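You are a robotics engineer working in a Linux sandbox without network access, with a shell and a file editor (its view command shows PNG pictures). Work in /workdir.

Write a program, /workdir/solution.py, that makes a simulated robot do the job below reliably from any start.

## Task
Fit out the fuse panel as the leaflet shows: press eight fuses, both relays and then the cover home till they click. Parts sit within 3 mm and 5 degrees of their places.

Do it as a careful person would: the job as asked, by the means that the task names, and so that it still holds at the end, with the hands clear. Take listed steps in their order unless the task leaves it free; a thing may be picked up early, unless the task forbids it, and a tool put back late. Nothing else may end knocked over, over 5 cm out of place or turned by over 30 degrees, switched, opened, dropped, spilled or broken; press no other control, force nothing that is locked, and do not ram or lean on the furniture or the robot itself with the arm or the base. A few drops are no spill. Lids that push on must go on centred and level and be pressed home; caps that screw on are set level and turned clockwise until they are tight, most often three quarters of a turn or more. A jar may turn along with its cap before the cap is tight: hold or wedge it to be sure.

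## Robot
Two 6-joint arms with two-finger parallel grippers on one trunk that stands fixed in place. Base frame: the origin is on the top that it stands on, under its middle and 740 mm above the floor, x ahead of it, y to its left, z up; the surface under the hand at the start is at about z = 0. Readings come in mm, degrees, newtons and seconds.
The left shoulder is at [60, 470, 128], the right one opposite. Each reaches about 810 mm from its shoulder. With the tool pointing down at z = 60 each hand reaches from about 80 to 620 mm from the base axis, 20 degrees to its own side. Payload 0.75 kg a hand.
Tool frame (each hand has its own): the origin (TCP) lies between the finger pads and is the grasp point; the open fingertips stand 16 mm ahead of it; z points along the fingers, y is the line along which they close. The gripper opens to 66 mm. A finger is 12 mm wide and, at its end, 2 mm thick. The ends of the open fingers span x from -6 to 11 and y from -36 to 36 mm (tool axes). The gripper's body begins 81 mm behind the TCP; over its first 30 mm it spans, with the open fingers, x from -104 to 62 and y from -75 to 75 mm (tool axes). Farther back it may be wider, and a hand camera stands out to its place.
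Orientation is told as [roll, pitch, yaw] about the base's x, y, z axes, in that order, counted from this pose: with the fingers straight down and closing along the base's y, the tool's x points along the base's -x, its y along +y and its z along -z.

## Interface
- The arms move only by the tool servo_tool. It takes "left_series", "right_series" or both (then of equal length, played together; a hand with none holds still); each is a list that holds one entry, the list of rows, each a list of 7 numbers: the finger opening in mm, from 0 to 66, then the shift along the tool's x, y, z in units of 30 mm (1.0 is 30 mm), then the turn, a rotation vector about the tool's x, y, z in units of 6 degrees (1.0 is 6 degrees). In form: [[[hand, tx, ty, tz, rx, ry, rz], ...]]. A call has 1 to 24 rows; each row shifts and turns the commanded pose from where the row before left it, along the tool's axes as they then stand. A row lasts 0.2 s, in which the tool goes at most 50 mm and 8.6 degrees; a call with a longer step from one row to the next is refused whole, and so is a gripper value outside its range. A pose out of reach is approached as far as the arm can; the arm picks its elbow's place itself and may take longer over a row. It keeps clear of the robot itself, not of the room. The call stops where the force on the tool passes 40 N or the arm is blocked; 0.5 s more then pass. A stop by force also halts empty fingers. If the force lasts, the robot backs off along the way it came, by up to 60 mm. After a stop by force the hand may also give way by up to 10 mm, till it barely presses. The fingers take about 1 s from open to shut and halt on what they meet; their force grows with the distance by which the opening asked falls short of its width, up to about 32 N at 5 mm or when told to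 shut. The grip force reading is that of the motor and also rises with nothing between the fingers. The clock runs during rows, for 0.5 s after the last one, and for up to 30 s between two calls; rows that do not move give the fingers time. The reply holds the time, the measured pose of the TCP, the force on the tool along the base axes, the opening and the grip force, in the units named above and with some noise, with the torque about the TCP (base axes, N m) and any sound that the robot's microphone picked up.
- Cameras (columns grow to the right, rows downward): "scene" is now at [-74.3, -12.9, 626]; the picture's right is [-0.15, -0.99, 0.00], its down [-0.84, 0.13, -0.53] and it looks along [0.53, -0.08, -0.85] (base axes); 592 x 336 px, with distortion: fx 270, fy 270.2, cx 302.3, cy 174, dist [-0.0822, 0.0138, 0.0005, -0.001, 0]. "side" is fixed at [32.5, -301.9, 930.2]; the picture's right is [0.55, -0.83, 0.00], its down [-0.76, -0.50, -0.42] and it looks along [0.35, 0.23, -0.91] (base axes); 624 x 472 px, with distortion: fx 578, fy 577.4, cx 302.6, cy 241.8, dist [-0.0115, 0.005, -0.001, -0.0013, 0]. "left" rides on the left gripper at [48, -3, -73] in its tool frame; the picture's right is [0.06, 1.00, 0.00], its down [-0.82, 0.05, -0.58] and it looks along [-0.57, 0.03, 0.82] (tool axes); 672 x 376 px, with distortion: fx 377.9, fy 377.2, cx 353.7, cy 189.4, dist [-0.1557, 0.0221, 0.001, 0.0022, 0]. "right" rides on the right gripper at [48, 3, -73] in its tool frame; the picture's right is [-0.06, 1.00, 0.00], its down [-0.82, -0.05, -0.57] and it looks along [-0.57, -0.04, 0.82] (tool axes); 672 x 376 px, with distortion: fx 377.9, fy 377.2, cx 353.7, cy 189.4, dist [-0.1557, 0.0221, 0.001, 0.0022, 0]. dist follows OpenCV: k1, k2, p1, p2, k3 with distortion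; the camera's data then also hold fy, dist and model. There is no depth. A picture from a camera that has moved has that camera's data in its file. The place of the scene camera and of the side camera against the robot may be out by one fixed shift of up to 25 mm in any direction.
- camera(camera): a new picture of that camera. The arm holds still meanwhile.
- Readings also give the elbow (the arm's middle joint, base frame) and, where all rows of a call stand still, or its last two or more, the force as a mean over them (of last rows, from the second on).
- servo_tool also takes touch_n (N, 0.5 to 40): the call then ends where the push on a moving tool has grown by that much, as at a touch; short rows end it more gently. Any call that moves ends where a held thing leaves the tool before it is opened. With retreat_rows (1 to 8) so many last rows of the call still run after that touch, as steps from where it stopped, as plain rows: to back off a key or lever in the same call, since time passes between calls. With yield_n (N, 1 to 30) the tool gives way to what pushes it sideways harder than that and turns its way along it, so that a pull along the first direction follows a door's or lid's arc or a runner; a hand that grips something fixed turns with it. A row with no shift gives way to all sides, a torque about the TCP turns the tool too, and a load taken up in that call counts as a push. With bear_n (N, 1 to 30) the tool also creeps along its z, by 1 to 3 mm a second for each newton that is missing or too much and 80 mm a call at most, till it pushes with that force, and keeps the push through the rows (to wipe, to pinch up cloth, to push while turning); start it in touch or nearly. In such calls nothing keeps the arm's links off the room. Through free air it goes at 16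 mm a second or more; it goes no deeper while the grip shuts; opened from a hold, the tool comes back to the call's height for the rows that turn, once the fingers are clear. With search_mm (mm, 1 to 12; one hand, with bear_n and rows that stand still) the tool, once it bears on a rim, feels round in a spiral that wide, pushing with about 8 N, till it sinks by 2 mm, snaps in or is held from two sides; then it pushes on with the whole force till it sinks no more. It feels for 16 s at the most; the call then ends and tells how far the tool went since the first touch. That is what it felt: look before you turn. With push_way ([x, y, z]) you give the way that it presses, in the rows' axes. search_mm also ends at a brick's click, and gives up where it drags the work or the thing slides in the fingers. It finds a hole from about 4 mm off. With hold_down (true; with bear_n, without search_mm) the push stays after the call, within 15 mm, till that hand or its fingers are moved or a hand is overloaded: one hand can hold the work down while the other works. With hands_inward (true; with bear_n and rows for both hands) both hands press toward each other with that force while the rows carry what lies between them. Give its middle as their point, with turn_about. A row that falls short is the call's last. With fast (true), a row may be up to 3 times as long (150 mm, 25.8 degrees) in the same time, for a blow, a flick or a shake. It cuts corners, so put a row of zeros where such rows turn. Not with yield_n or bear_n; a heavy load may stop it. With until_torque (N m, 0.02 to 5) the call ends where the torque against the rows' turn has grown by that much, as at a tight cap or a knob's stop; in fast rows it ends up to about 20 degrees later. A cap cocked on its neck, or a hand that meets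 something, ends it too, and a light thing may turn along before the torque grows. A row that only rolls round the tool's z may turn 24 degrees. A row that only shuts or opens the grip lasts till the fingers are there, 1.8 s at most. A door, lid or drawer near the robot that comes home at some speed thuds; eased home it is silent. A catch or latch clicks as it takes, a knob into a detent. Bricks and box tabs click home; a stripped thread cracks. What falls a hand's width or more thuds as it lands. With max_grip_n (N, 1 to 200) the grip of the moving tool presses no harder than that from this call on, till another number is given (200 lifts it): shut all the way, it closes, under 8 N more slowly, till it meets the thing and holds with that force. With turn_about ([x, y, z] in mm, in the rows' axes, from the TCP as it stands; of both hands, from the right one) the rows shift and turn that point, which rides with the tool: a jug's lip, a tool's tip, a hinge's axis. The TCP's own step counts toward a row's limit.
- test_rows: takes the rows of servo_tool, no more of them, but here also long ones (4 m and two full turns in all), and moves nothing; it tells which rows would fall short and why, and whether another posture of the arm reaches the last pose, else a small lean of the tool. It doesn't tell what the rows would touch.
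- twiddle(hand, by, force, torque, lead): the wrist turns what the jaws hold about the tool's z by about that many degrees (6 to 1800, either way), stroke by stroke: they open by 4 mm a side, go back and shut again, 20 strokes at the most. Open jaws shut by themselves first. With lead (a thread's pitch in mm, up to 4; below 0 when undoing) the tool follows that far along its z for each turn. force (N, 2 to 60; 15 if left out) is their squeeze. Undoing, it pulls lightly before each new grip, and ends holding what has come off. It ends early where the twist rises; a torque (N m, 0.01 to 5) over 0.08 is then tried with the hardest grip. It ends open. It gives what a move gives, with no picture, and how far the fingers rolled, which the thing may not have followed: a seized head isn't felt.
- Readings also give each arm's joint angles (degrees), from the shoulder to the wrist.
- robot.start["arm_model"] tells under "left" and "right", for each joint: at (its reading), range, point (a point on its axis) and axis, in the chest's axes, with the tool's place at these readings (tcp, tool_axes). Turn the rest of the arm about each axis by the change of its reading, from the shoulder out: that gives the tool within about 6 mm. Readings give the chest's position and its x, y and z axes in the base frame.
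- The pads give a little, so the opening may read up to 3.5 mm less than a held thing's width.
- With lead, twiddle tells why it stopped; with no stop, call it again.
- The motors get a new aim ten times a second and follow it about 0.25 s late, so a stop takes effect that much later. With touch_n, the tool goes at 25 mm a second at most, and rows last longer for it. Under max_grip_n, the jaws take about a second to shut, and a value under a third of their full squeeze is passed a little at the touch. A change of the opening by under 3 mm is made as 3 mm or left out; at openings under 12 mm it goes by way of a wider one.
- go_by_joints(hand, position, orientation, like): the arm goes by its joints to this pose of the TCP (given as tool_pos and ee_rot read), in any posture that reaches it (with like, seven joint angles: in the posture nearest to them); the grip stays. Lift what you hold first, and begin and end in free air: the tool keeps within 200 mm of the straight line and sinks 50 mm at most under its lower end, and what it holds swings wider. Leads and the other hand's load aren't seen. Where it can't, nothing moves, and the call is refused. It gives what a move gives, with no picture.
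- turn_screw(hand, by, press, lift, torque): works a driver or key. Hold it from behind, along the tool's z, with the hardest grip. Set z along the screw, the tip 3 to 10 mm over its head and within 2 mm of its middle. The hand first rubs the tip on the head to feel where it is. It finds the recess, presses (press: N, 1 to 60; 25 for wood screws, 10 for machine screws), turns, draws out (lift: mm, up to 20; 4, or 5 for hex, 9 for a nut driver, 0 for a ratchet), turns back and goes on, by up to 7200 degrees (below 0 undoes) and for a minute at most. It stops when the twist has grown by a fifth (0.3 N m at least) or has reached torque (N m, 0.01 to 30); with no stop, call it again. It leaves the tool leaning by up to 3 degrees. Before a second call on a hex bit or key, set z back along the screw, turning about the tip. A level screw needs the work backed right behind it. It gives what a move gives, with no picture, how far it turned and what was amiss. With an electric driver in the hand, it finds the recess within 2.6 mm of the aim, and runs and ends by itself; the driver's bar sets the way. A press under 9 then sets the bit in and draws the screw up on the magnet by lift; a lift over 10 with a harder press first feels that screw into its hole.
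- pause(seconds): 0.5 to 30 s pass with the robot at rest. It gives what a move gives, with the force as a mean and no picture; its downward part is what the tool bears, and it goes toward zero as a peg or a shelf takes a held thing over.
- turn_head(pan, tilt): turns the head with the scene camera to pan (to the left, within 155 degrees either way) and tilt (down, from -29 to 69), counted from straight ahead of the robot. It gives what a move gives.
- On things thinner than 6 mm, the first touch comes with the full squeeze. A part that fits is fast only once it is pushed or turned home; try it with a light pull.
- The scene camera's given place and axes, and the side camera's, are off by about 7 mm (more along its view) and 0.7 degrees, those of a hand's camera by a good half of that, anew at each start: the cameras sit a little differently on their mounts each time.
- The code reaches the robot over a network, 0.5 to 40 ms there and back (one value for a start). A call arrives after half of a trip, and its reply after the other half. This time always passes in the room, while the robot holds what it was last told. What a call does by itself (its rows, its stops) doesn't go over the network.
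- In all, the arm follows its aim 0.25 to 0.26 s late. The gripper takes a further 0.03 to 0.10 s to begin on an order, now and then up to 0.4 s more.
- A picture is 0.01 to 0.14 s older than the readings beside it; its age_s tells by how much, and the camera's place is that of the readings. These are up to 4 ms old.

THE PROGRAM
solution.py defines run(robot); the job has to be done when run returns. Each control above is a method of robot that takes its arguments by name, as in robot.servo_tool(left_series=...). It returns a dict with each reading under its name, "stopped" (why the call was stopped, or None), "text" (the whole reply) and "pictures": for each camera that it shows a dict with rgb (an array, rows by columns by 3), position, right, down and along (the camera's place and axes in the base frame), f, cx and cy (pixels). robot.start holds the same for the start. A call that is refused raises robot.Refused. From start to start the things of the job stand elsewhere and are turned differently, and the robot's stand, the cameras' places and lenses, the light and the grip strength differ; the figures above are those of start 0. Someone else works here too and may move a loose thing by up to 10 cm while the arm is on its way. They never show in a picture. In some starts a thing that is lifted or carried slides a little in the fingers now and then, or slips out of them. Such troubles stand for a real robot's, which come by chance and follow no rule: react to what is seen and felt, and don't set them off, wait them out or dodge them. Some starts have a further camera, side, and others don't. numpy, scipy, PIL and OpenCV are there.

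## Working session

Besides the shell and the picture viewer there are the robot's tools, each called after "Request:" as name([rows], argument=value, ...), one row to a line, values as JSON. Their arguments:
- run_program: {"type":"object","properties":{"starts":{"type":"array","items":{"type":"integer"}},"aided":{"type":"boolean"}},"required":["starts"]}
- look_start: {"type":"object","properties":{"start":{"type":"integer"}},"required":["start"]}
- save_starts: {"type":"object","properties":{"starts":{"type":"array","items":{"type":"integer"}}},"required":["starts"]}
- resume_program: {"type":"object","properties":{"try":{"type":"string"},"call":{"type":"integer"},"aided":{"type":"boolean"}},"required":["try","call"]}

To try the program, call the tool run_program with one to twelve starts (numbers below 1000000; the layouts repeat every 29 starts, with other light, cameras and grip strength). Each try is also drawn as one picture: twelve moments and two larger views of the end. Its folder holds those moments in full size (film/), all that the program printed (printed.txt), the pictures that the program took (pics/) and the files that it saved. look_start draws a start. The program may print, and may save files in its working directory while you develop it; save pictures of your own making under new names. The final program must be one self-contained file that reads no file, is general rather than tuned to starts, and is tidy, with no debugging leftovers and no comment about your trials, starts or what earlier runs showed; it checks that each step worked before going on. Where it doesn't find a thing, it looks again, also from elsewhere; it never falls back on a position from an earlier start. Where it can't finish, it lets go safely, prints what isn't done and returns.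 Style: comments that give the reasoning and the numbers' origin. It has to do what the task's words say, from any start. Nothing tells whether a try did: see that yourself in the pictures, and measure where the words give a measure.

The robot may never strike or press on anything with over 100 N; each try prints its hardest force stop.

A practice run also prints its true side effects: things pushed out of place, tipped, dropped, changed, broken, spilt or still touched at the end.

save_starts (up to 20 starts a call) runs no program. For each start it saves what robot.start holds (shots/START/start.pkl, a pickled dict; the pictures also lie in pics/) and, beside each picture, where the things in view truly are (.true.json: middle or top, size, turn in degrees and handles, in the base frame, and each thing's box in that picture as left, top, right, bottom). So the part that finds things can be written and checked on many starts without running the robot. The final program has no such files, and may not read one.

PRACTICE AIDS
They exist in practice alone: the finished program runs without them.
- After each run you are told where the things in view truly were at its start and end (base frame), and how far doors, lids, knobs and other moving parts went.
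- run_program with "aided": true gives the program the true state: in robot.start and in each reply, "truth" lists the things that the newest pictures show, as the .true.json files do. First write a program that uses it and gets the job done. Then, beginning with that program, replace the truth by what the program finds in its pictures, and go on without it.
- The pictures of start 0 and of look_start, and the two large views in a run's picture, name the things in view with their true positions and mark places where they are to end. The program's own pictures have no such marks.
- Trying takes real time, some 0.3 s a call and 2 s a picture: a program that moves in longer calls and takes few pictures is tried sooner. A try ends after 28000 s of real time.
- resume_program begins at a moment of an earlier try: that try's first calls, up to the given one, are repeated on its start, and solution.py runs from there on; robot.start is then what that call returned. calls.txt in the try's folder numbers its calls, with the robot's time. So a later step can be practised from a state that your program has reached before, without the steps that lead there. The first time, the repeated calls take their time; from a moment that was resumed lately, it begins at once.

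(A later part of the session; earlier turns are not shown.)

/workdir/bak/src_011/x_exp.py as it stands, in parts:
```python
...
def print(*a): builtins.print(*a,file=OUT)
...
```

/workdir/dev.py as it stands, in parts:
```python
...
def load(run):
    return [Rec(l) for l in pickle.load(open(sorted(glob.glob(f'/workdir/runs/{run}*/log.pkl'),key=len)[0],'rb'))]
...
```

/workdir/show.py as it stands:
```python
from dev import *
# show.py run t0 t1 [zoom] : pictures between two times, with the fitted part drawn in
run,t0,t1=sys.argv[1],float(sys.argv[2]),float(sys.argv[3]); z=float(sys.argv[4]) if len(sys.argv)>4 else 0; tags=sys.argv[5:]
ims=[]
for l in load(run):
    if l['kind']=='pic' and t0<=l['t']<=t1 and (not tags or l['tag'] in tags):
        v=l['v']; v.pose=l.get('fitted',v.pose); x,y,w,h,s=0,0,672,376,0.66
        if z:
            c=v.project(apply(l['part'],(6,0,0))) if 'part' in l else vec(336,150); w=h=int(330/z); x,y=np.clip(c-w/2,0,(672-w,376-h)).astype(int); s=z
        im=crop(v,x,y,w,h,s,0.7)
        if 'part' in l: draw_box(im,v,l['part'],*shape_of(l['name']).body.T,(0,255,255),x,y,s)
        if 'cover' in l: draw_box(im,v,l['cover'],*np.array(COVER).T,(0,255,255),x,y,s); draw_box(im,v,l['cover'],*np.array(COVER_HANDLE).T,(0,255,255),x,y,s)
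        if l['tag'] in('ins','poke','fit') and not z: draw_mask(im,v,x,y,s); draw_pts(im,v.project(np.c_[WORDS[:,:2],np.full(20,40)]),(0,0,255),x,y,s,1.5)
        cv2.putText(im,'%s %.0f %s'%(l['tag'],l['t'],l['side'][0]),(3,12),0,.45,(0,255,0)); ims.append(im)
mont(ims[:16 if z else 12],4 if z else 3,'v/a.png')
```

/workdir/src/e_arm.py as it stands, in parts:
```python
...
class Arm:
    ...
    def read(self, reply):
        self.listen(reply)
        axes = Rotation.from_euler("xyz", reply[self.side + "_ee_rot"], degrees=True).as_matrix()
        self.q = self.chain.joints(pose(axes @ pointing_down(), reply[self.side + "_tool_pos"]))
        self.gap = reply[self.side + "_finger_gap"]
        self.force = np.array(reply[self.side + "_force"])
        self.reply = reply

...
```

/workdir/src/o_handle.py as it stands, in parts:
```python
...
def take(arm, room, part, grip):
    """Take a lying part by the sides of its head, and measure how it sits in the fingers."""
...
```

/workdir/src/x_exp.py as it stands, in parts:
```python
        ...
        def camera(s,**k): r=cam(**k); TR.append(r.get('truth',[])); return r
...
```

Request:
run_program(starts=[66,28,105,106,108,112,114,115,87,90,93,100], aided=true)

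```text
start 66: the program ran to its end; ended at 1220 s after 903 calls; force stops 0; side effects: none; picture: runs/028_start66/film.png
truly, at the start (base frame, mm): red blade fuse middle [251.0, -161.0, 3.0], turned 15.0 degrees; blue blade fuse middle [343.0, -356.0, 3.0], turned 71.0 degrees; orange blade fuse middle [493.0, -6.0, 3.0], turned 100.0 degrees; green blade fuse middle [277.0, 68.0, 3.0], turned -164.0 degrees; brown blade fuse middle [462.0, -184.0, 3.0], turned -51.0 degrees; yellow blade fuse middle [354.0, -192.0, 3.0], turned 36.0 degrees; red blade fuse middle [204.0, -337.0, 3.0], turned -138.0 degrees; blue blade fuse middle [216.0, -77.0, 3.0], turned 58.0 degrees; relay middle [479.0, -118.0, 8.0], turned -43.0 degrees; relay middle [426.0, -349.0, 8.0], turned -35.0 degrees; clear panel cover middle [299.0, 187.0, 28.0], turned 0.0 degrees; white blade fuse middle [263.0, -281.0, 18.0], turned -90.0 degrees; purple blade fuse middle [335.0, -239.0, 18.0], turned -90.0 degrees; fuse holder middle [355.0, -260.0, 9.0], turned -90.0 degrees; brass crank nut middle [410.0, 290.0, 16.0], turned -90.0 degrees; mill paddle middle [325.0, 325.0, 62.0], turned -90.0 degrees
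truly, at the end (base frame, mm): red blade fuse middle [385.0, 12.0, 40.0], turned 90.0 degrees; blue blade fuse middle [385.0, -21.0, 41.0], turned 90.0 degrees; orange blade fuse middle [385.0, -54.0, 40.0], turned 90.0 degrees; green blade fuse middle [385.0, -87.0, 41.0], turned 90.0 degrees; brown blade fuse middle [338.0, 12.0, 40.0], turned 90.0 degrees; yellow blade fuse middle [338.0, -21.0, 40.0], turned 90.0 degrees; red blade fuse middle [338.0, -54.0, 40.0], turned 90.0 degrees; blue blade fuse middle [338.0, -87.0, 40.0], turned 90.0 degrees; relay middle [338.0, -128.0, 47.0], turned 90.0 degrees; relay middle [385.0, -128.0, 46.0], turned 90.0 degrees; clear panel cover middle [355.0, -60.0, 58.0], turned 90.0 degrees; food mill bowl middle [377.0, 565.0, 66.0], turned -90.0 degrees; small pumpkin roll middle [265.0, -520.0, 37.0], turned -90.0 degrees; sugared slate board middle [265.0, -520.0, 4.0], turned -90.0 degrees; mill paddle middle [325.0, 325.0, 62.0], turned -90.0 degrees; bearing sleeve middle [410.0, 360.0, 32.0], turned -90.0 degrees

start 28: the program ran to its end; ended at 1197 s after 858 calls; force stops 0; side effects: none; picture: runs/028_start28/film.png
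truly, at the start (base frame, mm): red blade fuse middle [475.0, -50.0, 3.0], turned 19.0 degrees; blue blade fuse middle [200.0, -322.0, 3.0], turned -43.0 degrees; orange blade fuse middle [477.0, 41.0, 3.0], turned -98.0 degrees; green blade fuse middle [245.0, -115.0, 3.0], turned -36.0 degrees; brown blade fuse middle [167.0, -16.0, 3.0], turned -129.0 degrees; yellow blade fuse middle [436.0, -198.0, 3.0], turned -107.0 degrees; red blade fuse middle [256.0, 3.0, 3.0], turned -62.0 degrees; blue blade fuse middle [351.0, -366.0, 3.0], turned -7.0 degrees; relay middle [482.0, -148.0, 8.0], turned 36.0 degrees; relay middle [370.0, -195.0, 8.0], turned -110.0 degrees; clear panel cover middle [177.0, 120.0, 28.0], turned 8.0 degrees; purple blade fuse middle [335.0, -239.0, 18.0], turned -90.0 degrees; white blade fuse middle [263.0, -281.0, 18.0], turned -90.0 degrees; fuse holder middle [355.0, -260.0, 9.0], turned -90.0 degrees; brass crank nut middle [410.0, 290.0, 16.0], turned -90.0 degrees; mill paddle middle [325.0, 325.0, 62.0], turned -90.0 degrees
truly, at the end (base frame, mm): red blade fuse middle [385.0, 12.0, 41.0], turned 90.0 degrees; blue blade fuse middle [385.0, -21.0, 40.0], turned 90.0 degrees; orange blade fuse middle [385.0, -54.0, 40.0], turned 90.0 degrees; green blade fuse middle [385.0, -87.0, 40.0], turned 90.0 degrees; brown blade fuse middle [338.0, 12.0, 40.0], turned 90.0 degrees; yellow blade fuse middle [338.0, -21.0, 40.0], turned 90.0 degrees; red blade fuse middle [338.0, -54.0, 40.0], turned 90.0 degrees; blue blade fuse middle [338.0, -87.0, 40.0], turned 90.0 degrees; relay middle [385.0, -128.0, 46.0], turned 90.0 degrees; relay middle [338.0, -129.0, 47.0], turned 90.0 degrees; clear panel cover middle [355.0, -60.0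, 58.0], turned 90.0 degrees; food mill bowl middle [377.0, 565.0, 66.0], turned -90.0 degrees; small pumpkin roll middle [265.0, -520.0, 37.0], turned -90.0 degrees; sugared slate board middle [265.0, -520.0, 4.0], turned -90.0 degrees; mill paddle middle [325.0, 325.0, 62.0], turned -90.0 degrees; bearing sleeve middle [410.0, 360.0, 32.0], turned -90.0 degrees

start 105: the program ran to its end; ended at 1664 s after 1167 calls; force stops 0; side effects: none; picture: runs/028_start105/film.png
truly, at the start (base frame, mm): red blade fuse middle [333.0, -194.0, 3.0], turned 151.0 degrees; blue blade fuse middle [242.0, -54.0, 3.0], turned 40.0 degrees; orange blade fuse middle [246.0, 11.0, 3.0], turned -62.0 degrees; green blade fuse middle [468.0, -60.0, 3.0], turned -71.0 degrees; brown blade fuse middle [487.0, -137.0, 3.0], turned -24.0 degrees; yellow blade fuse middle [441.0, -138.0, 3.0], turned 46.0 degrees; red blade fuse middle [251.0, -344.0, 3.0], turned 36.0 degrees; blue blade fuse middle [244.0, -176.0, 3.0], turned -29.0 degrees; relay middle [473.0, -14.0, 8.0], turned 164.0 degrees; relay middle [446.0, 44.0, 13.0], turned -47.0 degrees; clear panel cover middle [346.0, 157.0, 28.0], turned 9.0 degrees; purple blade fuse middle [335.0, -239.0, 18.0], turned -90.0 degrees; fuse holder middle [355.0, -260.0, 9.0], turned -90.0 degrees; white blade fuse middle [263.0, -281.0, 18.0], turned -90.0 degrees; brass crank nut middle [410.0, 290.0, 16.0], turned -90.0 degrees; mill paddle middle [325.0, 325.0, 62.0], turned -90.0 degrees
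truly, at the end (base frame, mm): red blade fuse middle [338.0, -54.0, 40.0], turned 90.0 degrees; blue blade fuse middle [338.0, -87.0, 40.0], turned 90.0 degrees; orange blade fuse middle [385.0, -54.0, 40.0], turned 90.0 degrees; green blade fuse middle [385.0, -87.0, 40.0], turned 90.0 degrees; brown blade fuse middle [338.0, 12.0, 40.0], turned 90.0 degrees; yellow blade fuse middle [338.0, -21.0, 40.0], turned 90.0 degrees; red blade fuse middle [385.0, 12.0, 40.0], turned 90.0 degrees; blue blade fuse middle [385.0, -21.0, 40.0], turned 90.0 degrees; relay middle [385.0, -128.0, 47.0], turned 90.0 degrees; relay middle [338.0, -129.0, 47.0], turned 90.0 degrees; clear panel cover middle [355.0, -60.0, 58.0], turned 90.0 degrees; food mill bowl middle [377.0, 565.0, 66.0], turned -90.0 degrees; small pumpkin roll middle [265.0, -520.0, 37.0], turned -90.0 degrees; sugared slate board middle [265.0, -520.0, 4.0], turned -90.0 degrees; mill paddle middle [325.0, 325.0, 62.0], turned -90.0 degrees; bearing sleeve middle [410.0, 360.0, 32.0], turned -90.0 degrees
Setback: the fingers shut on nothing
Setback: the fingers landed on something
Setback: the part is no longer there
Setback: the fingers landed on something
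Setback: the fingers landed on something
Setback: the fingers landed on something
Setback: the fingers landed on something
Setback: the fingers landed on something

start 106: the program ran to its end; ended at 1359 s after 991 calls; force stops 0; side effects: none; picture: runs/028_start106/film.png
truly, at the start (base frame, mm): red blade fuse middle [150.0, -316.0, 3.0], turned 161.0 degrees; blue blade fuse middle [417.0, -374.0, 3.0], turned 94.0 degrees; orange blade fuse middle [346.0, -372.0, 3.0], turned 71.0 degrees; green blade fuse middle [148.0, -43.0, 3.0], turned -102.0 degrees; brown blade fuse middle [131.0, -199.0, 3.0], turned 50.0 degrees; yellow blade fuse middle [94.0, -118.0, 3.0], turned 73.0 degrees; red blade fuse middle [222.0, 58.0, 3.0], turned 70.0 degrees; blue blade fuse middle [192.0, -9.0, 3.0], turned -75.0 degrees; relay middle [165.0, -91.0, 8.0], turned -109.0 degrees; relay middle [354.0, -193.0, 12.0], turned 17.0 degrees; clear panel cover middle [369.0, 129.0, 28.0], turned -13.0 degrees; food mill bowl middle [377.0, 565.0, 66.0], turned -90.0 degrees; bearing sleeve middle [410.0, 360.0, 32.0], turned -90.0 degrees; white blade fuse middle [263.0, -281.0, 18.0], turned -90.0 degrees; purple blade fuse middle [335.0, -239.0, 18.0], turned -90.0 degrees; fuse holder middle [355.0, -260.0, 9.0], turned -90.0 degrees
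truly, at the end (base frame, mm): red blade fuse middle [385.0, 12.0, 40.0], turned 90.0 degrees; blue blade fuse middle [338.0, -87.0, 40.0], turned 90.0 degrees; orange blade fuse middle [385.0, -54.0, 40.0], turned 90.0 degrees; green blade fuse middle [385.0, -87.0, 40.0], turned 90.0 degrees; brown blade fuse middle [338.0, 12.0, 40.0], turned 90.0 degrees; yellow blade fuse middle [338.0, -21.0, 40.0], turned 90.0 degrees; red blade fuse middle [338.0, -54.0, 40.0], turned 90.0 degrees; blue blade fuse middle [385.0, -21.0, 40.0], turned 90.0 degrees; relay middle [385.0, -130.0, 48.0], turned 90.0 degrees; relay middle [338.0, -130.0, 48.0], turned 90.0 degrees; clear panel cover middle [355.0, -60.0, 58.0], turned -90.0 degrees; food mill bowl middle [377.0, 565.0, 66.0], turned -90.0 degrees; small pumpkin roll middle [265.0, -520.0, 37.0], turned -90.0 degrees; sugared slate board middle [265.0, -520.0, 4.0], turned -90.0 degrees; mill paddle middle [325.0, 325.0, 62.0], turned -90.0 degrees; bearing sleeve middle [410.0, 360.0, 32.0], turned -90.0 degrees
Setback: the fingers landed on something
Setback: the part has slid in the fingers

start 108: the program ran to its end; ended at 1198 s after 862 calls; force stops 0; side effects: none; picture: runs/028_start108/film.png
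truly, at the start (base frame, mm): red blade fuse middle [451.0, -22.0, 3.0], turned 4.0 degrees; blue blade fuse middle [484.0, -161.0, 3.0], turned -145.0 degrees; orange blade fuse middle [264.0, -23.0, 3.0], turned 119.0 degrees; green blade fuse middle [179.0, -67.0, 3.0], turned -85.0 degrees; brown blade fuse middle [252.0, -335.0, 3.0], turned 89.0 degrees; yellow blade fuse middle [473.0, -374.0, 3.0], turned -128.0 degrees; red blade fuse middle [473.0, -96.0, 3.0], turned 25.0 degrees; blue blade fuse middle [490.0, -22.0, 3.0], turned -145.0 degrees; relay middle [206.0, -81.0, 8.0], turned -79.0 degrees; relay middle [241.0, -177.0, 8.0], turned 16.0 degrees; clear panel cover middle [388.0, 159.0, 28.0], turned -2.0 degrees; purple blade fuse middle [335.0, -239.0, 18.0], turned -90.0 degrees; white blade fuse middle [263.0, -281.0, 18.0], turned -90.0 degrees; fuse holder middle [355.0, -260.0, 9.0], turned -90.0 degrees; brass crank nut middle [410.0, 290.0, 16.0], turned -90.0 degrees; mill paddle middle [325.0, 325.0, 62.0], turned -90.0 degrees
truly, at the end (base frame, mm): red blade fuse middle [338.0, -54.0, 40.0], turned 90.0 degrees; blue blade fuse middle [385.0, -21.0, 40.0], turned 90.0 degrees; orange blade fuse middle [385.0, -54.0, 40.0], turned 90.0 degrees; green blade fuse middle [385.0, -87.0, 40.0], turned 90.0 degrees; brown blade fuse middle [338.0, 12.0, 40.0], turned 90.0 degrees; yellow blade fuse middle [338.0, -21.0, 40.0], turned 90.0 degrees; red blade fuse middle [385.0, 12.0, 41.0], turned 90.0 degrees; blue blade fuse middle [338.0, -87.0, 41.0], turned 90.0 degrees; relay middle [385.0, -128.0, 46.0], turned 90.0 degrees; relay middle [338.0, -128.0, 47.0], turned 90.0 degrees; clear panel cover middle [355.0, -60.0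, 58.0], turned -90.0 degrees; food mill bowl middle [377.0, 565.0, 66.0], turned -90.0 degrees; small pumpkin roll middle [265.0, -520.0, 37.0], turned -90.0 degrees; sugared slate board middle [265.0, -520.0, 4.0], turned -90.0 degrees; mill paddle middle [325.0, 325.0, 62.0], turned -90.0 degrees; bearing sleeve middle [410.0, 360.0, 32.0], turned -90.0 degrees

start 112: the program ran to its end; ended at 1107 s after 800 calls; force stops 0; side effects: none; picture: runs/028_start112/film.png
truly, at the start (base frame, mm): red blade fuse middle [284.0, -415.0, 3.0], turned -6.0 degrees; blue blade fuse middle [281.0, -251.0, 3.0], turned -173.0 degrees; orange blade fuse middle [470.0, 28.0, 3.0], turned 178.0 degrees; green blade fuse middle [229.0, -183.0, 3.0], turned 49.0 degrees; brown blade fuse middle [464.0, -265.0, 3.0], turned -73.0 degrees; yellow blade fuse middle [371.0, -270.0, 3.0], turned -129.0 degrees; red blade fuse middle [420.0, -455.0, 3.0], turned 133.0 degrees; blue blade fuse middle [478.0, -337.0, 3.0], turned 53.0 degrees; relay middle [541.0, -412.0, 8.0], turned -38.0 degrees; relay middle [202.0, -125.0, 8.0], turned -19.0 degrees; clear panel cover middle [251.0, 73.0, 28.0], turned 5.0 degrees; food mill bowl middle [377.0, 516.0, 66.0], turned -90.0 degrees; white blade fuse middle [227.0, -342.0, 18.0], turned -93.0 degrees; purple blade fuse middle [301.0, -303.0, 18.0], turned -93.0 degrees; fuse holder middle [320.0, -325.0, 9.0], turned -93.0 degrees; bearing sleeve middle [410.0, 310.0, 32.0], turned -90.0 degrees
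truly, at the end (base frame, mm): red blade fuse middle [338.0, -104.0, 40.0], turned 90.0 degrees; blue blade fuse middle [385.0, -71.0, 40.0], turned 90.0 degrees; orange blade fuse middle [385.0, -104.0, 40.0], turned 90.0 degrees; green blade fuse middle [385.0, -137.0, 40.0], turned 90.0 degrees; brown blade fuse middle [338.0, -38.0, 41.0], turned 90.0 degrees; yellow blade fuse middle [338.0, -71.0, 40.0], turned 90.0 degrees; red blade fuse middle [385.0, -38.0, 40.0], turned 90.0 degrees; blue blade fuse middle [338.0, -137.0, 40.0], turned 90.0 degrees; relay middle [385.0, -179.0, 47.0], turned 90.0 degrees; relay middle [338.0, -178.0, 47.0], turned 90.0 degrees; clear panel cover middle [355.0, -110.0, 58.0], turned -90.0 degrees; food mill bowl middle [377.0, 516.0, 66.0], turned -90.0 degrees; small pumpkin roll middle [265.0, -570.0, 37.0], turned -90.0 degrees; white blade fuse middle [226.0, -342.0, 18.0], turned -93.0 degrees; sugared slate board middle [265.0, -570.0, 4.0], turned -90.0 degrees; fuse holder middle [319.0, -326.0, 9.0], turned -93.0 degrees

start 114: the program ran to its end; ended at 1182 s after 836 calls; force stops 0; side effects: none; picture: runs/028_start114/film.png
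truly, at the start (base frame, mm): red blade fuse middle [133.0, -285.0, 3.0], turned 41.0 degrees; blue blade fuse middle [212.0, -203.0, 3.0], turned 121.0 degrees; orange blade fuse middle [496.0, -33.0, 3.0], turned -40.0 degrees; green blade fuse middle [409.0, -431.0, 3.0], turned 105.0 degrees; brown blade fuse middle [504.0, -313.0, 3.0], turned 163.0 degrees; yellow blade fuse middle [274.0, -228.0, 8.0], turned -51.0 degrees; red blade fuse middle [484.0, -143.0, 3.0], turned 105.0 degrees; blue blade fuse middle [468.0, -202.0, 3.0], turned -139.0 degrees; relay middle [394.0, 68.0, 8.0], turned 31.0 degrees; relay middle [522.0, -423.0, 8.0], turned 89.0 degrees; clear panel cover middle [253.0, 104.0, 28.0], turned -10.0 degrees; brass crank nut middle [410.0, 240.0, 16.0], turned -90.0 degrees; mill paddle middle [325.0, 275.0, 62.0], turned -90.0 degrees; thumb nut middle [465.0, 235.0, 16.0], turned -90.0 degrees; mill parts board middle [365.0, 275.0, 10.0], turned -90.0 degrees; purple blade fuse middle [330.0, -315.0, 18.0], turned -107.0 degrees
truly, at the end (base frame, mm): red blade fuse middle [338.0, -104.0, 40.0], turned 90.0 degrees; blue blade fuse middle [338.0, -137.0, 40.0], turned 90.0 degrees; orange blade fuse middle [385.0, -104.0, 40.0], turned 90.0 degrees; green blade fuse middle [385.0, -137.0, 40.0], turned 90.0 degrees; brown blade fuse middle [338.0, -38.0, 41.0], turned 90.0 degrees; yellow blade fuse middle [338.0, -72.0, 42.0], turned 90.0 degrees; red blade fuse middle [385.0, -38.0, 40.0], turned 90.0 degrees; blue blade fuse middle [385.0, -71.0, 40.0], turned 90.0 degrees; relay middle [385.0, -178.0, 47.0], turned 90.0 degrees; relay middle [338.0, -179.0, 48.0], turned 90.0 degrees; clear panel cover middle [355.0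, -110.0, 58.0], turned 90.0 degrees; food mill bowl middle [377.0, 515.0, 66.0], turned -90.0 degrees; small pumpkin roll middle [265.0, -570.0, 37.0], turned -90.0 degrees; sugared slate board middle [265.0, -570.0, 4.0], turned -90.0 degrees; white blade fuse middle [249.0, -333.0, 18.0], turned -107.0 degrees; fuse holder middle [343.0, -341.0, 9.0], turned -107.0 degrees
Setback: the fingers shut on nothing

start 115: the program ran to its end; ended at 1189 s after 849 calls; force stops 0; side effects: none; picture: runs/028_start115/film.png
truly, at the start (base frame, mm): red blade fuse middle [475.0, -50.0, 3.0], turned 19.0 degrees; blue blade fuse middle [200.0, -322.0, 3.0], turned -43.0 degrees; orange blade fuse middle [477.0, 41.0, 3.0], turned -98.0 degrees; green blade fuse middle [245.0, -115.0, 3.0], turned -36.0 degrees; brown blade fuse middle [167.0, -16.0, 3.0], turned -129.0 degrees; yellow blade fuse middle [436.0, -198.0, 3.0], turned -107.0 degrees; red blade fuse middle [256.0, 3.0, 3.0], turned -62.0 degrees; blue blade fuse middle [351.0, -366.0, 3.0], turned -7.0 degrees; relay middle [482.0, -148.0, 8.0], turned 36.0 degrees; relay middle [370.0, -195.0, 8.0], turned -110.0 degrees; clear panel cover middle [177.0, 120.0, 28.0], turned 8.0 degrees; purple blade fuse middle [335.0, -239.0, 18.0], turned -90.0 degrees; fuse holder middle [355.0, -260.0, 9.0], turned -90.0 degrees; white blade fuse middle [263.0, -281.0, 18.0], turned -90.0 degrees; mill paddle middle [325.0, 325.0, 62.0], turned -90.0 degrees; brass crank nut middle [410.0, 290.0, 16.0], turned -90.0 degrees
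truly, at the end (base frame, mm): red blade fuse middle [385.0, 12.0, 41.0], turned 90.0 degrees; blue blade fuse middle [338.0, -87.0, 41.0], turned 90.0 degrees; orange blade fuse middle [385.0, -54.0, 41.0], turned 90.0 degrees; green blade fuse middle [385.0, -87.0, 41.0], turned 90.0 degrees; brown blade fuse middle [338.0, 12.0, 41.0], turned 90.0 degrees; yellow blade fuse middle [338.0, -21.0, 40.0], turned 90.0 degrees; red blade fuse middle [338.0, -54.0, 40.0], turned 90.0 degrees; blue blade fuse middle [385.0, -21.0, 41.0], turned 90.0 degrees; relay middle [385.0, -128.0, 46.0], turned 90.0 degrees; relay middle [338.0, -128.0, 47.0], turned 90.0 degrees; clear panel cover middle [355.0, -60.0, 58.0], turned 90.0 degrees; small pumpkin roll middle [265.0, -520.0, 37.0], turned -90.0 degrees; food mill bowl middle [377.0, 565.0, 66.0], turned -90.0 degrees; sugared slate board middle [265.0, -520.0, 4.0], turned -90.0 degrees; mill paddle middle [325.0, 325.0, 62.0], turned -90.0 degrees; bearing sleeve middle [410.0, 360.0, 32.0], turned -90.0 degrees

start 87: the program ran to its end; ended at 1266 s after 927 calls; force stops 0; side effects: none; picture: runs/028_start87/film.png
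truly, at the start (base frame, mm): red blade fuse middle [502.0, -231.0, 3.0], turned 7.0 degrees; blue blade fuse middle [508.0, -133.0, 3.0], turned -170.0 degrees; orange blade fuse middle [227.0, -77.0, 3.0], turned -130.0 degrees; green blade fuse middle [230.0, -282.0, 3.0], turned -165.0 degrees; brown blade fuse middle [500.0, -178.0, 3.0], turned 31.0 degrees; yellow blade fuse middle [459.0, -3.0, 3.0], turned 70.0 degrees; red blade fuse middle [422.0, -291.0, 3.0], turned -20.0 degrees; blue blade fuse middle [167.0, -112.0, 3.0], turned 20.0 degrees; relay middle [383.0, -322.0, 8.0], turned -3.0 degrees; relay middle [283.0, -143.0, 12.0], turned -1.0 degrees; clear panel cover middle [281.0, 196.0, 28.0], turned -156.0 degrees; purple blade fuse middle [335.0, -189.0, 18.0], turned -90.0 degrees; white blade fuse middle [263.0, -231.0, 18.0], turned -90.0 degrees; fuse holder middle [355.0, -210.0, 9.0], turned -90.0 degrees; leaflet middle [629.0, -10.0, 133.0], turned -90.0 degrees; small pumpkin roll middle [265.0, -470.0, 37.0], turned -90.0 degrees
truly, at the end (base frame, mm): red blade fuse middle [385.0, 62.0, 40.0], turned 90.0 degrees; blue blade fuse middle [338.0, -37.0, 40.0], turned 90.0 degrees; orange blade fuse middle [385.0, -4.0, 40.0], turned 90.0 degrees; green blade fuse middle [385.0, -37.0, 41.0], turned 90.0 degrees; brown blade fuse middle [338.0, 62.0, 40.0], turned 90.0 degrees; yellow blade fuse middle [338.0, 29.0, 41.0], turned 90.0 degrees; red blade fuse middle [338.0, -4.0, 40.0], turned 90.0 degrees; blue blade fuse middle [385.0, 29.0, 41.0], turned 90.0 degrees; relay middle [385.0, -78.0, 47.0], turned 90.0 degrees; relay middle [338.0, -78.0, 47.0], turned 90.0 degrees; clear panel cover middle [355.0, -10.0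, 58.0], turned -90.0 degrees; small pumpkin roll middle [265.0, -470.0, 37.0], turned -90.0 degrees; mill paddle middle [325.0, 375.0, 62.0], turned -90.0 degrees; food mill bowl middle [377.0, 615.0, 66.0], turned -90.0 degrees; sugared slate board middle [265.0, -470.0, 4.0], turned -90.0 degrees; bearing sleeve middle [410.0, 410.0, 32.0], turned -90.0 degrees
Setback: the part has slid in the fingers
Setback: the fingers landed on something

start 90: the program ran to its end; ended at 1461 s after 993 calls; force stops 0; side effects: none; picture: runs/028_start90/film.png
truly, at the start (base frame, mm): red blade fuse middle [498.0, -288.0, 3.0], turned -120.0 degrees; blue blade fuse middle [186.0, 55.0, 3.0], turned -33.0 degrees; orange blade fuse middle [486.0, 6.0, 3.0], turned -47.0 degrees; green blade fuse middle [404.0, -321.0, 3.0], turned -149.0 degrees; brown blade fuse middle [193.0, -114.0, 3.0], turned -5.0 degrees; yellow blade fuse middle [438.0, -18.0, 3.0], turned 85.0 degrees; red blade fuse middle [253.0, -136.0, 3.0], turned 139.0 degrees; blue blade fuse middle [182.0, -258.0, 3.0], turned -46.0 degrees; relay middle [446.0, -311.0, 8.0], turned 177.0 degrees; relay middle [500.0, -81.0, 8.0], turned -98.0 degrees; clear panel cover middle [364.0, 185.0, 28.0], turned 175.0 degrees; white blade fuse middle [263.0, -231.0, 18.0], turned -90.0 degrees; purple blade fuse middle [335.0, -189.0, 18.0], turned -90.0 degrees; fuse holder middle [355.0, -210.0, 9.0], turned -90.0 degrees; leaflet middle [629.0, -10.0, 133.0], turned -90.0 degrees; brass crank nut middle [410.0, 340.0, 16.0], turned -90.0 degrees
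truly, at the end (base frame, mm): red blade fuse middle [338.0, -4.0, 40.0], turned 90.0 degrees; blue blade fuse middle [338.0, -37.0, 42.0], turned 90.0 degrees; orange blade fuse middle [385.0, -4.0, 40.0], turned 90.0 degrees; green blade fuse middle [385.0, -37.0, 40.0], turned 90.0 degrees; brown blade fuse middle [338.0, 62.0, 41.0], turned 90.0 degrees; yellow blade fuse middle [338.0, 29.0, 40.0], turned 90.0 degrees; red blade fuse middle [385.0, 62.0, 40.0], turned 90.0 degrees; blue blade fuse middle [385.0, 29.0, 41.0], turned 90.0 degrees; relay middle [338.0, -78.0, 47.0], turned 90.0 degrees; relay middle [385.0, -78.0, 46.0], turned 90.0 degrees; clear panel cover middle [355.0, -10.0, 58.0], turned 90.0 degrees; small pumpkin roll middle [265.0, -470.0, 37.0], turned -90.0 degrees; mill paddle middle [325.0, 375.0, 62.0], turned -90.0 degrees; food mill bowl middle [377.0, 615.0, 66.0], turned -90.0 degrees; sugared slate board middle [265.0, -470.0, 4.0], turned -90.0 degrees; bearing sleeve middle [410.0, 410.0, 32.0], turned -90.0 degrees

start 93: the program ran to its end; ended at 1275 s after 925 calls; force stops 0; side effects: none; picture: runs/028_start93/film.png
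truly, at the start (base frame, mm): red blade fuse middle [460.0, -105.0, 3.0], turned 139.0 degrees; blue blade fuse middle [350.0, -305.0, 3.0], turned -170.0 degrees; orange blade fuse middle [433.0, -301.0, 3.0], turned -18.0 degrees; green blade fuse middle [389.0, -322.0, 3.0], turned -24.0 degrees; brown blade fuse middle [199.0, -189.0, 3.0], turned 135.0 degrees; yellow blade fuse middle [511.0, -230.0, 3.0], turned 105.0 degrees; red blade fuse middle [231.0, 32.0, 3.0], turned 83.0 degrees; blue blade fuse middle [451.0, 14.0, 3.0], turned 2.0 degrees; relay middle [549.0, -335.0, 8.0], turned -127.0 degrees; relay middle [169.0, -66.0, 8.0], turned 101.0 degrees; clear panel cover middle [375.0, 190.0, 28.0], turned -6.0 degrees; small pumpkin roll middle [265.0, -470.0, 37.0], turned -90.0 degrees; leaflet middle [628.0, 15.0, 133.0], turned -92.0 degrees; fuse holder middle [355.0, -210.0, 9.0], turned -90.0 degrees; white blade fuse middle [263.0, -231.0, 18.0], turned -90.0 degrees; purple blade fuse middle [335.0, -189.0, 18.0], turned -90.0 degrees
truly, at the end (base frame, mm): red blade fuse middle [385.0, 62.0, 40.0], turned 90.0 degrees; blue blade fuse middle [338.0, -37.0, 40.0], turned 90.0 degrees; orange blade fuse middle [385.0, -4.0, 40.0], turned 90.0 degrees; green blade fuse middle [385.0, -37.0, 41.0], turned 90.0 degrees; brown blade fuse middle [338.0, 62.0, 41.0], turned 90.0 degrees; yellow blade fuse middle [338.0, 29.0, 41.0], turned 90.0 degrees; red blade fuse middle [338.0, -4.0, 40.0], turned 90.0 degrees; blue blade fuse middle [385.0, 29.0, 41.0], turned 90.0 degrees; relay middle [338.0, -78.0, 46.0], turned 90.0 degrees; relay middle [385.0, -80.0, 48.0], turned 90.0 degrees; clear panel cover middle [355.0, -10.0, 58.0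], turned -90.0 degrees; small pumpkin roll middle [265.0, -470.0, 37.0], turned -90.0 degrees; mill paddle middle [325.0, 375.0, 62.0], turned -90.0 degrees; food mill bowl middle [377.0, 615.0, 66.0], turned -90.0 degrees; sugared slate board middle [265.0, -470.0, 4.0], turned -90.0 degrees; bearing sleeve middle [410.0, 410.0, 32.0], turned -90.0 degrees
Setback: the part has slid in the fingers

start 100: the program ran to its end; ended at 1071 s after 817 calls; force stops 0; side effects: none; picture: runs/028_start100/film.png
truly, at the start (base frame, mm): red blade fuse middle [498.0, -354.0, 3.0], turned -118.0 degrees; blue blade fuse middle [249.0, -246.0, 3.0], turned -167.0 degrees; orange blade fuse middle [433.0, -275.0, 8.0], turned 89.0 degrees; green blade fuse middle [456.0, -437.0, 3.0], turned 2.0 degrees; brown blade fuse middle [358.0, 7.0, 3.0], turned -13.0 degrees; yellow blade fuse middle [465.0, -185.0, 3.0], turned -64.0 degrees; red blade fuse middle [500.0, -306.0, 3.0], turned 147.0 degrees; blue blade fuse middle [503.0, -201.0, 3.0], turned -8.0 degrees; relay middle [498.0, -261.0, 8.0], turned -160.0 degrees; relay middle [455.0, -122.0, 8.0], turned 74.0 degrees; clear panel cover middle [206.0, 35.0, 28.0], turned -146.0 degrees; mill paddle middle [325.0, 225.0, 62.0], turned -90.0 degrees; brass crank nut middle [410.0, 190.0, 16.0], turned -90.0 degrees; mill parts board middle [365.0, 225.0, 10.0], turned -90.0 degrees; thumb nut middle [465.0, 185.0, 16.0], turned -90.0 degrees; white blade fuse middle [263.0, -381.0, 18.0], turned -90.0 degrees
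truly, at the end (base frame, mm): red blade fuse middle [385.0, -88.0, 40.0], turned 90.0 degrees; blue blade fuse middle [385.0, -121.0, 40.0], turned 90.0 degrees; orange blade fuse middle [385.0, -154.0, 40.0], turned 90.0 degrees; green blade fuse middle [385.0, -187.0, 40.0], turned 90.0 degrees; brown blade fuse middle [338.0, -88.0, 40.0], turned 90.0 degrees; yellow blade fuse middle [338.0, -121.0, 40.0], turned 90.0 degrees; red blade fuse middle [338.0, -154.0, 40.0], turned 90.0 degrees; blue blade fuse middle [338.0, -187.0, 40.0], turned 90.0 degrees; relay middle [385.0, -228.0, 47.0], turned 90.0 degrees; relay middle [338.0, -228.0, 47.0], turned 90.0 degrees; clear panel cover middle [355.0, -160.0, 58.0], turned 90.0 degrees; food mill bowl middle [377.0, 465.0, 66.0], turned -90.0 degrees; white blade fuse middle [263.0, -381.0, 18.0], turned -90.0 degrees; purple blade fuse middle [335.0, -339.0, 18.0], turned -90.0 degrees; small pumpkin roll middle [265.0, -620.0, 37.0], turned -90.0 degrees; fuse holder middle [355.0, -360.0, 9.0], turned -90.0 degrees
```

```bash
cd /workdir && grep -B22 "RESULT relay" runs/028_start106/out.txt | cut -c1-130; echo; grep -B16 "RESULT relay 30" runs/028_start93/out.txt | cut -c1-130
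```

```text
1213   down 8.7 [0.21 0.14] 10.6 [ 0.2  2.7 11.2]
1214   down 8.6 [0.3  0.29] 10.6 [-1.1  2.2 12.9]
1215   down 8.6 [0.49 0.2 ] 10.6 [-1.9 -2.1 14.5]
1216   down 8.6 [0.59 0.18] 10.6 [-0.2  2.  16.5]
1216   press 3 [ 33.09 -67.86  63.23] [-0.4 -2.5 19.4] 21.3
1217   press 6 [ 33.09 -67.89  63.23] [ 0.  -1.1 23.1] 21.3
1218   MISSED 10.588532325523332 [ 0.59  0.18 10.56] [-0.75  0.    0.  ]
1219   fix 2 [-0.23  0.13 -0.31  0.05 -0.05 -0.09]
1219   head 0.88 [-0.09  0.24]
1220   down 8.9 [-1.85 -0.99] 11.1 [-1.2 -0.7  2.8]
1220   down 9.1 [-1.17  1.55] 10.0 [-1.1 -1.3  3.9]
1221   down 8.0 [-0.78  0.72] 8.6 [-1.9  1.2  8.3]
1222   down 6.6 [-0.87  0.72] 8.6 [-4.2 -0.4 12.2]
1222   down 6.7 [-0.56  0.96] 8.5 [-5.7  0.2 13.8]
1223   down 6.5 [-0.25  1.27] 8.1 [-5.7  1.  15. ]
1224   press 3 [ 31.5  -66.83  59.56] [-4.3 -1.6 16.9] 21.3
1225   press 6 [ 31.5  -67.07  59.35] [-5.1 -2.7 20.3] 21.3
1225   press 9 [ 31.65 -67.78  58.42] [-7.6 -3.8 23.2] 21.3
1226 heard snap
1226   press 12 [ 31.75 -68.03  57.02] [-6.6 -3.7 29.4] 21.3
1229   fix 3 [ 1.56  1.14  0.07 -0.49  0.11  0.38]
1229   head 1.0 [4.5  0.21]
1229 RESULT relay 30.0 -68
--
1266 take relay [-130.52   -9.53    7.5 ] right 45
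1273   refit take [1. 1.] [-0.38  0.39  2.21 -0.57 -1.   -0.56]
1278   sunk [-0.96 -0.18 -0.77] [-2.1 -2.6  3.7]
1280   gap 21.3
1281   refit lift [1. 1.] [-1.53 -0.11 -1.13  0.14  0.06 -0.02]
1281   grip [9.54 0.   0.04] [ 9.34  0.11 -2.6 ]
1288   fix 8 [ 0.93  0.86  0.88 -0.03  0.18  0.25]
1291   fix 11 [-0.14  0.4   0.29  0.33 -0.04 -0.01]
1291   head 1.0 [-0.  0.]
1292   down 11.3 [-0.09 -0.51] 11.2 [-0.5  0.7  2.4]
1292   down 9.2 [-0.38  0.29] 9.3 [-0.6  1.4  2.3]
1293   down 7.4 [-0.26  1.16] 8.3 [-1.2  2.6  3.9]
1294   down 6.3 [-0.17  0.76] 7.3 [-0.6  1.3  4.8]
1294   down 5.3 [0.03 0.54] 6.1 [-1.3 -2.1  6.3]
1295   down 4.1 [0.04 0.64] 5.7 [-3.   1.4  9.9]
1296   down 3.7 [0.14 0.74] 5.3 [-3.4 -1.3 10.3]
1297   press 3 [-14.57 -67.31  55.98] [-2.   0.4 13.1] 21.3
1297   press 6 [-14.67 -67.29  55.48] [-0.5  2.  15.8] 21.3
1298 heard snap
1298   press 9 [-14.78 -68.11  52.74] [-0.2  1.4 18. ] 21.3
1301   fix 9 [0.81 1.15 1.18 0.14 0.17 0.21]
1301   head 0.79 [ 1.3  -0.09]
1301 RESULT relay -17.0 -68

1124   fix 3 [-0.21 -0.02  0.11 -0.03 -0.01  0.04]
1124   head 1.0 [-0.01 -0.01]
1125   down 11.9 [0.18 0.74] 12.9 [-0.9  0.8  3. ]
1126   down 10.9 [-0.55 -1.95] 9.4 [1.  1.6 2.7]
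1127   down 7.4 [0.13 0.13] 8.0 [-4.7 -8.   2.2]
1128   down 6.0 [0.05 1.22] 7.8 [-1.2  0.5  4.7]
1128   down 5.8 [-0.01  1.27] 6.4 [-3.   0.2  6.1]
1129   down 4.4 [-0.42  1.36] 5.3 [-0.5  3.9  6.3]
1130   down 3.3 [-0.48  1.32] 4.8 [-0.2  3.7  6.8]
1130   press 3 [ 29.74 -66.72  56.41] [-0.8 -2.  10.3] 21.3
1131   press 6 [ 29.75 -66.81  56.12] [-1.4  1.7 14.5] 21.3
1132   press 9 [ 29.87 -67.03  54.35] [-1.8 -0.6 18.1] 21.3
1133 heard snap
1133   press 12 [ 29.85 -67.81  52.65] [-2.2 -0.4 23. ] 21.3
1136   fix 3 [-0.05  0.79  0.03 -0.3  -0.01  0.19]
1136   head 0.63 [ 0.06 -0.73]
1136 RESULT relay 30.0 -68
```

```bash
cd /workdir && cat > st2.py <<'E'
import glob,re,sys,numpy as np
np.set_printoptions(precision=2,suppress=True,linewidth=200)
def nums(s): return [float(x) for x in re.findall(r'-?\d+\.?\d*(?:e-?\d+)?',s)]
rows=[]
for run in sys.argv[1:]:
  for d in sorted(glob.glob('runs/%s*'%run)):
    L=open(d+'/out.txt').read().splitlines()
    for i,l in enumerate(L):
        if ' RESULT ' in l and 'cover' not in l and 'poked' not in l and 'head' in L[i-1]:
            n=nums(L[i-1]); w=l.split(); take=[x for x in L[:i] if ' take ' in x and 'refit' not in x][-1]
            rows.append((d[5:],w[2],float(w[3]),float(w[4]),n[1],-n[2],n[3],take.split()[-2]))
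for x in (30,-17):
  for y in (-68,-27,6,39,72):
    for side in ('right','left'):
      a=np.array([r[4:7] for r in rows if r[2]==x and r[3]==y and r[7]==side])
      if len(a): print(x,y,side,len(a),'dy',np.percentile(a[:,1],(0,10,50,90,100)),'across',np.percentile(a[:,2],(0,10,50,90,100)))
for r in rows:
    if abs(r[5])>0.9: print(r)
E
python3 st2.py 023 025 028
```

```text
30 -68 right 34 dy [-4.5  -1.73 -0.51 -0.04  0.09] across [-1.39 -0.68 -0.44 -0.33  0.21]
30 -27 right 33 dy [-0.85 -0.32 -0.06  0.09  0.16] across [-0.48 -0.41 -0.18 -0.03  0.02]
30 6 right 34 dy [-0.48 -0.23  0.18  0.4   0.8 ] across [-0.31 -0.26 -0.12  0.02  0.14]
30 39 right 34 dy [-0.17 -0.07  0.32  0.64  0.73] across [-0.69 -0.43 -0.11  0.13  0.6 ]
30 72 right 33 dy [-0.26 -0.11  0.3   0.54  0.84] across [-0.33 -0.19 -0.1   0.06  0.2 ]
30 72 left 1 dy [0.7 0.7 0.7 0.7 0.7] across [-0.16 -0.16 -0.16 -0.16 -0.16]
-17 -68 right 34 dy [-3.26 -1.94 -0.32  0.09  0.22] across [-0.78 -0.39 -0.18 -0.08  0.02]
-17 -27 right 34 dy [-0.46 -0.35  0.06  0.28  0.37] across [-0.21  0.01  0.21  0.38  0.45]
-17 6 right 34 dy [-0.49 -0.23  0.24  0.51  0.65] across [-0.31 -0.08  0.15  0.24  0.39]
-17 39 right 28 dy [-0.22 -0.14  0.28  0.52  0.64] across [-0.44 -0.02  0.12  0.29  0.6 ]
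-17 39 left 6 dy [0.34 0.37 0.45 0.53 0.58] across [-0.25 -0.16 -0.04  0.    0.02]
-17 72 right 16 dy [-0.11 -0.01  0.27  0.54  0.57] across [-0.01  0.05  0.21  0.3   0.38]
-17 72 left 18 dy [-0.06  0.14  0.25  0.7   0.86] across [-0.1   0.06  0.21  0.35  0.4 ]
('023_start20', 'relay', -17.0, -68.0, 1.0, -1.7, -0.4, 'right')
('023_start24', 'relay', -17.0, -68.0, 1.0, -1.22, -0.22, 'right')
('023_start26', 'relay', -17.0, -68.0, 1.0, -1.17, -0.04, 'right')
('023_start34', 'relay', 30.0, -68.0, 1.0, -2.52, -0.57, 'right')
('023_start44', 'relay', -17.0, -68.0, 1.0, -1.97, -0.37, 'right')
('023_start64', 'relay', -17.0, -68.0, 1.0, -3.26, -0.63, 'right')
('023_start80', 'relay', 30.0, -68.0, 1.0, -1.16, -0.48, 'right')
('025_start40', 'relay', 30.0, -68.0, 1.0, -1.97, -0.36, 'right')
('025_start68', 'relay', -17.0, -68.0, 1.0, -1.92, -0.35, 'right')
('025_start70', 'relay', -17.0, -68.0, 1.0, -1.19, -0.17, 'right')
('028_start105', 'relay', -17.0, -68.0, 1.0, -2.77, -0.21, 'right')
('028_start106', 'relay', 30.0, -68.0, 1.0, -4.5, 0.21, 'right')
('028_start106', 'relay', -17.0, -68.0, 0.79, -1.3, -0.09, 'right')
('028_start112', 'relay', 30.0, -68.0, 1.0, -1.98, -0.53, 'right')
('028_start114', 'relay', -17.0, -68.0, 1.0, -1.94, -0.24, 'right')
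('028_start28', 'relay', -17.0, -68.0, 1.0, -1.94, -0.31, 'right')
```

```bash
cd /workdir && python3 show.py 028_start106 1205 1302 2.2 ins up; tail -1 runs/028_start106/calls.txt; grep -n " 122[5-9]\.\| 130[01]\." runs/028_start106/calls.txt; cat > solution.py <<'E'
import numpy as np
def run(robot):
    r=robot.camera(camera='scene')
    for t in r['truth']:
        if 30<t['centre'][2]<60 and 320<t['centre'][0]<400 and abs(t['centre'][1])<200: print({k:v for k,v in t.items() if k not in('box',)})
E
```

```text
991 1358.8 s servo_tool
880:880 1225.3 s servo_tool
881:881 1226.1 s servo_tool
882:882 1226.8 s servo_tool
883:883 1227.7 s servo_tool
884:884 1228.8 s servo_tool
885:885 1228.8 s camera
942:942 1300.9 s servo_tool
943:943 1300.9 s camera
```

View /workdir/v/a.png

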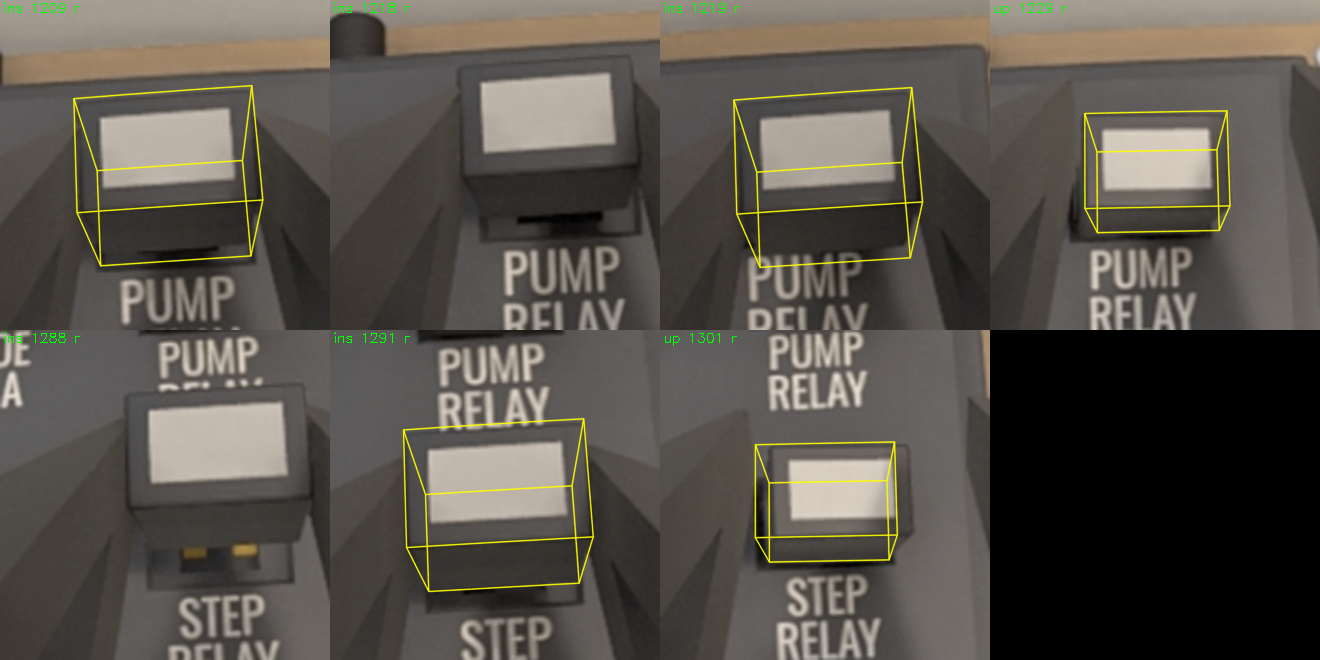

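Request:
resume_program(try="028_start106", call=943, aided=true)

```text
start 106: the program ran to its end; ended at 1301 s after 1 calls; force stops 0; side effects: none; picture: runs/029_start106/film.png
truly, at the start (base frame, mm): red blade fuse middle [150.0, -316.0, 3.0], turned 161.0 degrees; blue blade fuse middle [417.0, -374.0, 3.0], turned 94.0 degrees; orange blade fuse middle [346.0, -372.0, 3.0], turned 71.0 degrees; green blade fuse middle [148.0, -43.0, 3.0], turned -102.0 degrees; brown blade fuse middle [131.0, -199.0, 3.0], turned 50.0 degrees; yellow blade fuse middle [94.0, -118.0, 3.0], turned 73.0 degrees; red blade fuse middle [222.0, 58.0, 3.0], turned 70.0 degrees; blue blade fuse middle [192.0, -9.0, 3.0], turned -75.0 degrees; relay middle [165.0, -91.0, 8.0], turned -109.0 degrees; relay middle [354.0, -193.0, 12.0], turned 17.0 degrees; clear panel cover middle [369.0, 129.0, 28.0], turned -13.0 degrees; food mill bowl middle [377.0, 565.0, 66.0], turned -90.0 degrees; bearing sleeve middle [410.0, 360.0, 32.0], turned -90.0 degrees; white blade fuse middle [263.0, -281.0, 18.0], turned -90.0 degrees; purple blade fuse middle [335.0, -239.0, 18.0], turned -90.0 degrees; fuse holder middle [355.0, -260.0, 9.0], turned -90.0 degrees
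truly, at the end (base frame, mm): red blade fuse middle [385.0, 12.0, 40.0], turned 90.0 degrees; blue blade fuse middle [338.0, -87.0, 40.0], turned 90.0 degrees; orange blade fuse middle [385.0, -54.0, 40.0], turned 90.0 degrees; green blade fuse middle [385.0, -87.0, 40.0], turned 90.0 degrees; brown blade fuse middle [338.0, 12.0, 40.0], turned 90.0 degrees; yellow blade fuse middle [338.0, -21.0, 40.0], turned 90.0 degrees; red blade fuse middle [338.0, -54.0, 40.0], turned 90.0 degrees; blue blade fuse middle [385.0, -21.0, 40.0], turned 90.0 degrees; relay middle [385.0, -130.0, 48.0], turned 90.0 degrees; relay middle [338.0, -130.0, 48.0], turned 90.0 degrees; clear panel cover middle [369.0, 129.0, 28.0], turned -13.0 degrees; purple blade fuse middle [335.0, -240.0, 18.0], turned -90.0 degrees; fuse holder middle [355.0, -261.0, 9.0], turned -90.0 degrees; white blade fuse middle [263.0, -282.0, 18.0], turned -90.0 degrees; food mill bowl middle [377.0, 565.0, 66.0], turned -90.0 degrees; mill paddle middle [325.0, 325.0, 62.0], turned -90.0 degrees
{'name': 'red blade fuse', 'centre': [385.0, 12.0, 40.0], 'size': [19.0, 5.0, 19.0], 'yaw': 90.0, 'tilt': 0, 'foot_top_z': [31.0, 50.0]}
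{'name': 'blue blade fuse', 'centre': [338.0, -87.0, 40.0], 'size': [19.0, 5.0, 19.0], 'yaw': 90.0, 'tilt': 2, 'foot_top_z': [31.0, 50.0]}
{'name': 'orange blade fuse', 'centre': [385.0, -54.0, 40.0], 'size': [19.0, 5.0, 19.0], 'yaw': 90.0, 'tilt': 0, 'foot_top_z': [31.0, 50.0]}
{'name': 'green blade fuse', 'centre': [385.0, -87.0, 40.0], 'size': [19.0, 5.0, 19.0], 'yaw': 90.0, 'tilt': 1, 'foot_top_z': [31.0, 50.0]}
{'name': 'brown blade fuse', 'centre': [338.0, 12.0, 40.0], 'size': [19.0, 5.0, 19.0], 'yaw': 90.0, 'tilt': 0, 'foot_top_z': [31.0, 50.0]}
{'name': 'yellow blade fuse', 'centre': [338.0, -21.0, 40.0], 'size': [19.0, 5.0, 19.0], 'yaw': 90.0, 'tilt': 1, 'foot_top_z': [31.0, 50.0]}
{'name': 'red blade fuse', 'centre': [338.0, -54.0, 40.0], 'size': [19.0, 5.0, 19.0], 'yaw': 90.0, 'tilt': 1, 'foot_top_z': [31.0, 50.0]}
{'name': 'blue blade fuse', 'centre': [385.0, -21.0, 40.0], 'size': [19.0, 5.0, 19.0], 'yaw': 90.0, 'tilt': 0, 'foot_top_z': [31.0, 50.0]}
{'name': 'relay', 'centre': [385.0, -130.0, 48.0], 'size': [22.0, 15.0, 31.0], 'yaw': 90.0, 'tilt': 8, 'foot_top_z': [31.0, 65.0]}
{'name': 'relay', 'centre': [338.0, -130.0, 48.0], 'size': [22.0, 15.0, 31.0], 'yaw': 90.0, 'tilt': 8, 'foot_top_z': [31.0, 65.0]}
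```

```bash
cd /workdir && python3 - <<'E'
import json
for t in json.load(open('shots/0/pics/000_scene.true.json')) if isinstance(json.load(open('shots/0/pics/000_scene.true.json')),list) else json.load(open('shots/0/pics/000_scene.true.json'))['things']:
    if 'relay' in t['name'] or 'panel' in t['name'] or 'red' in t['name']: print(t)
E
```

```text
{'name': 'red blade fuse', 'centre': [502.0, -231.0, 3.0], 'size': [19.0, 5.0, 19.0], 'yaw': 7.0, 'tilt': 90, 'foot_top_z': [0.0, 5.0], 'box': [341, 110, 347, 116]}
{'name': 'red blade fuse', 'centre': [422.0, -291.0, 3.0], 'size': [19.0, 5.0, 19.0], 'yaw': -20.0, 'tilt': 90, 'foot_top_z': [0.0, 5.0], 'box': [366, 127, 373, 133]}
{'name': 'relay', 'centre': [383.0, -322.0, 8.0], 'size': [22.0, 15.0, 31.0], 'yaw': -3.0, 'tilt': 90, 'foot_top_z': [0.0, 15.0], 'box': [378, 133, 390, 143]}
{'name': 'relay', 'centre': [283.0, -143.0, 12.0], 'size': [22.0, 15.0, 31.0], 'yaw': -1.0, 'tilt': 107, 'foot_top_z': [0.0, 24.0], 'box': [324, 168, 337, 179]}
{'name': 'clear panel cover', 'centre': [281.0, 196.0, 28.0], 'size': [196.0, 110.0, 56.0], 'yaw': -156.0, 'tilt': 0, 'foot_top_z': [0.0, 56.0], 'box': [166, 150, 237, 234]}
{'name': 'sugared slate board', 'centre': [265.0, -470.0, 4.0], 'size': [220.0, 120.0, 8.0], 'yaw': -90.0, 'tilt': 0, 'foot_top_z': [0.0, 8.0], 'box': [402, 143, 491, 191]}
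```

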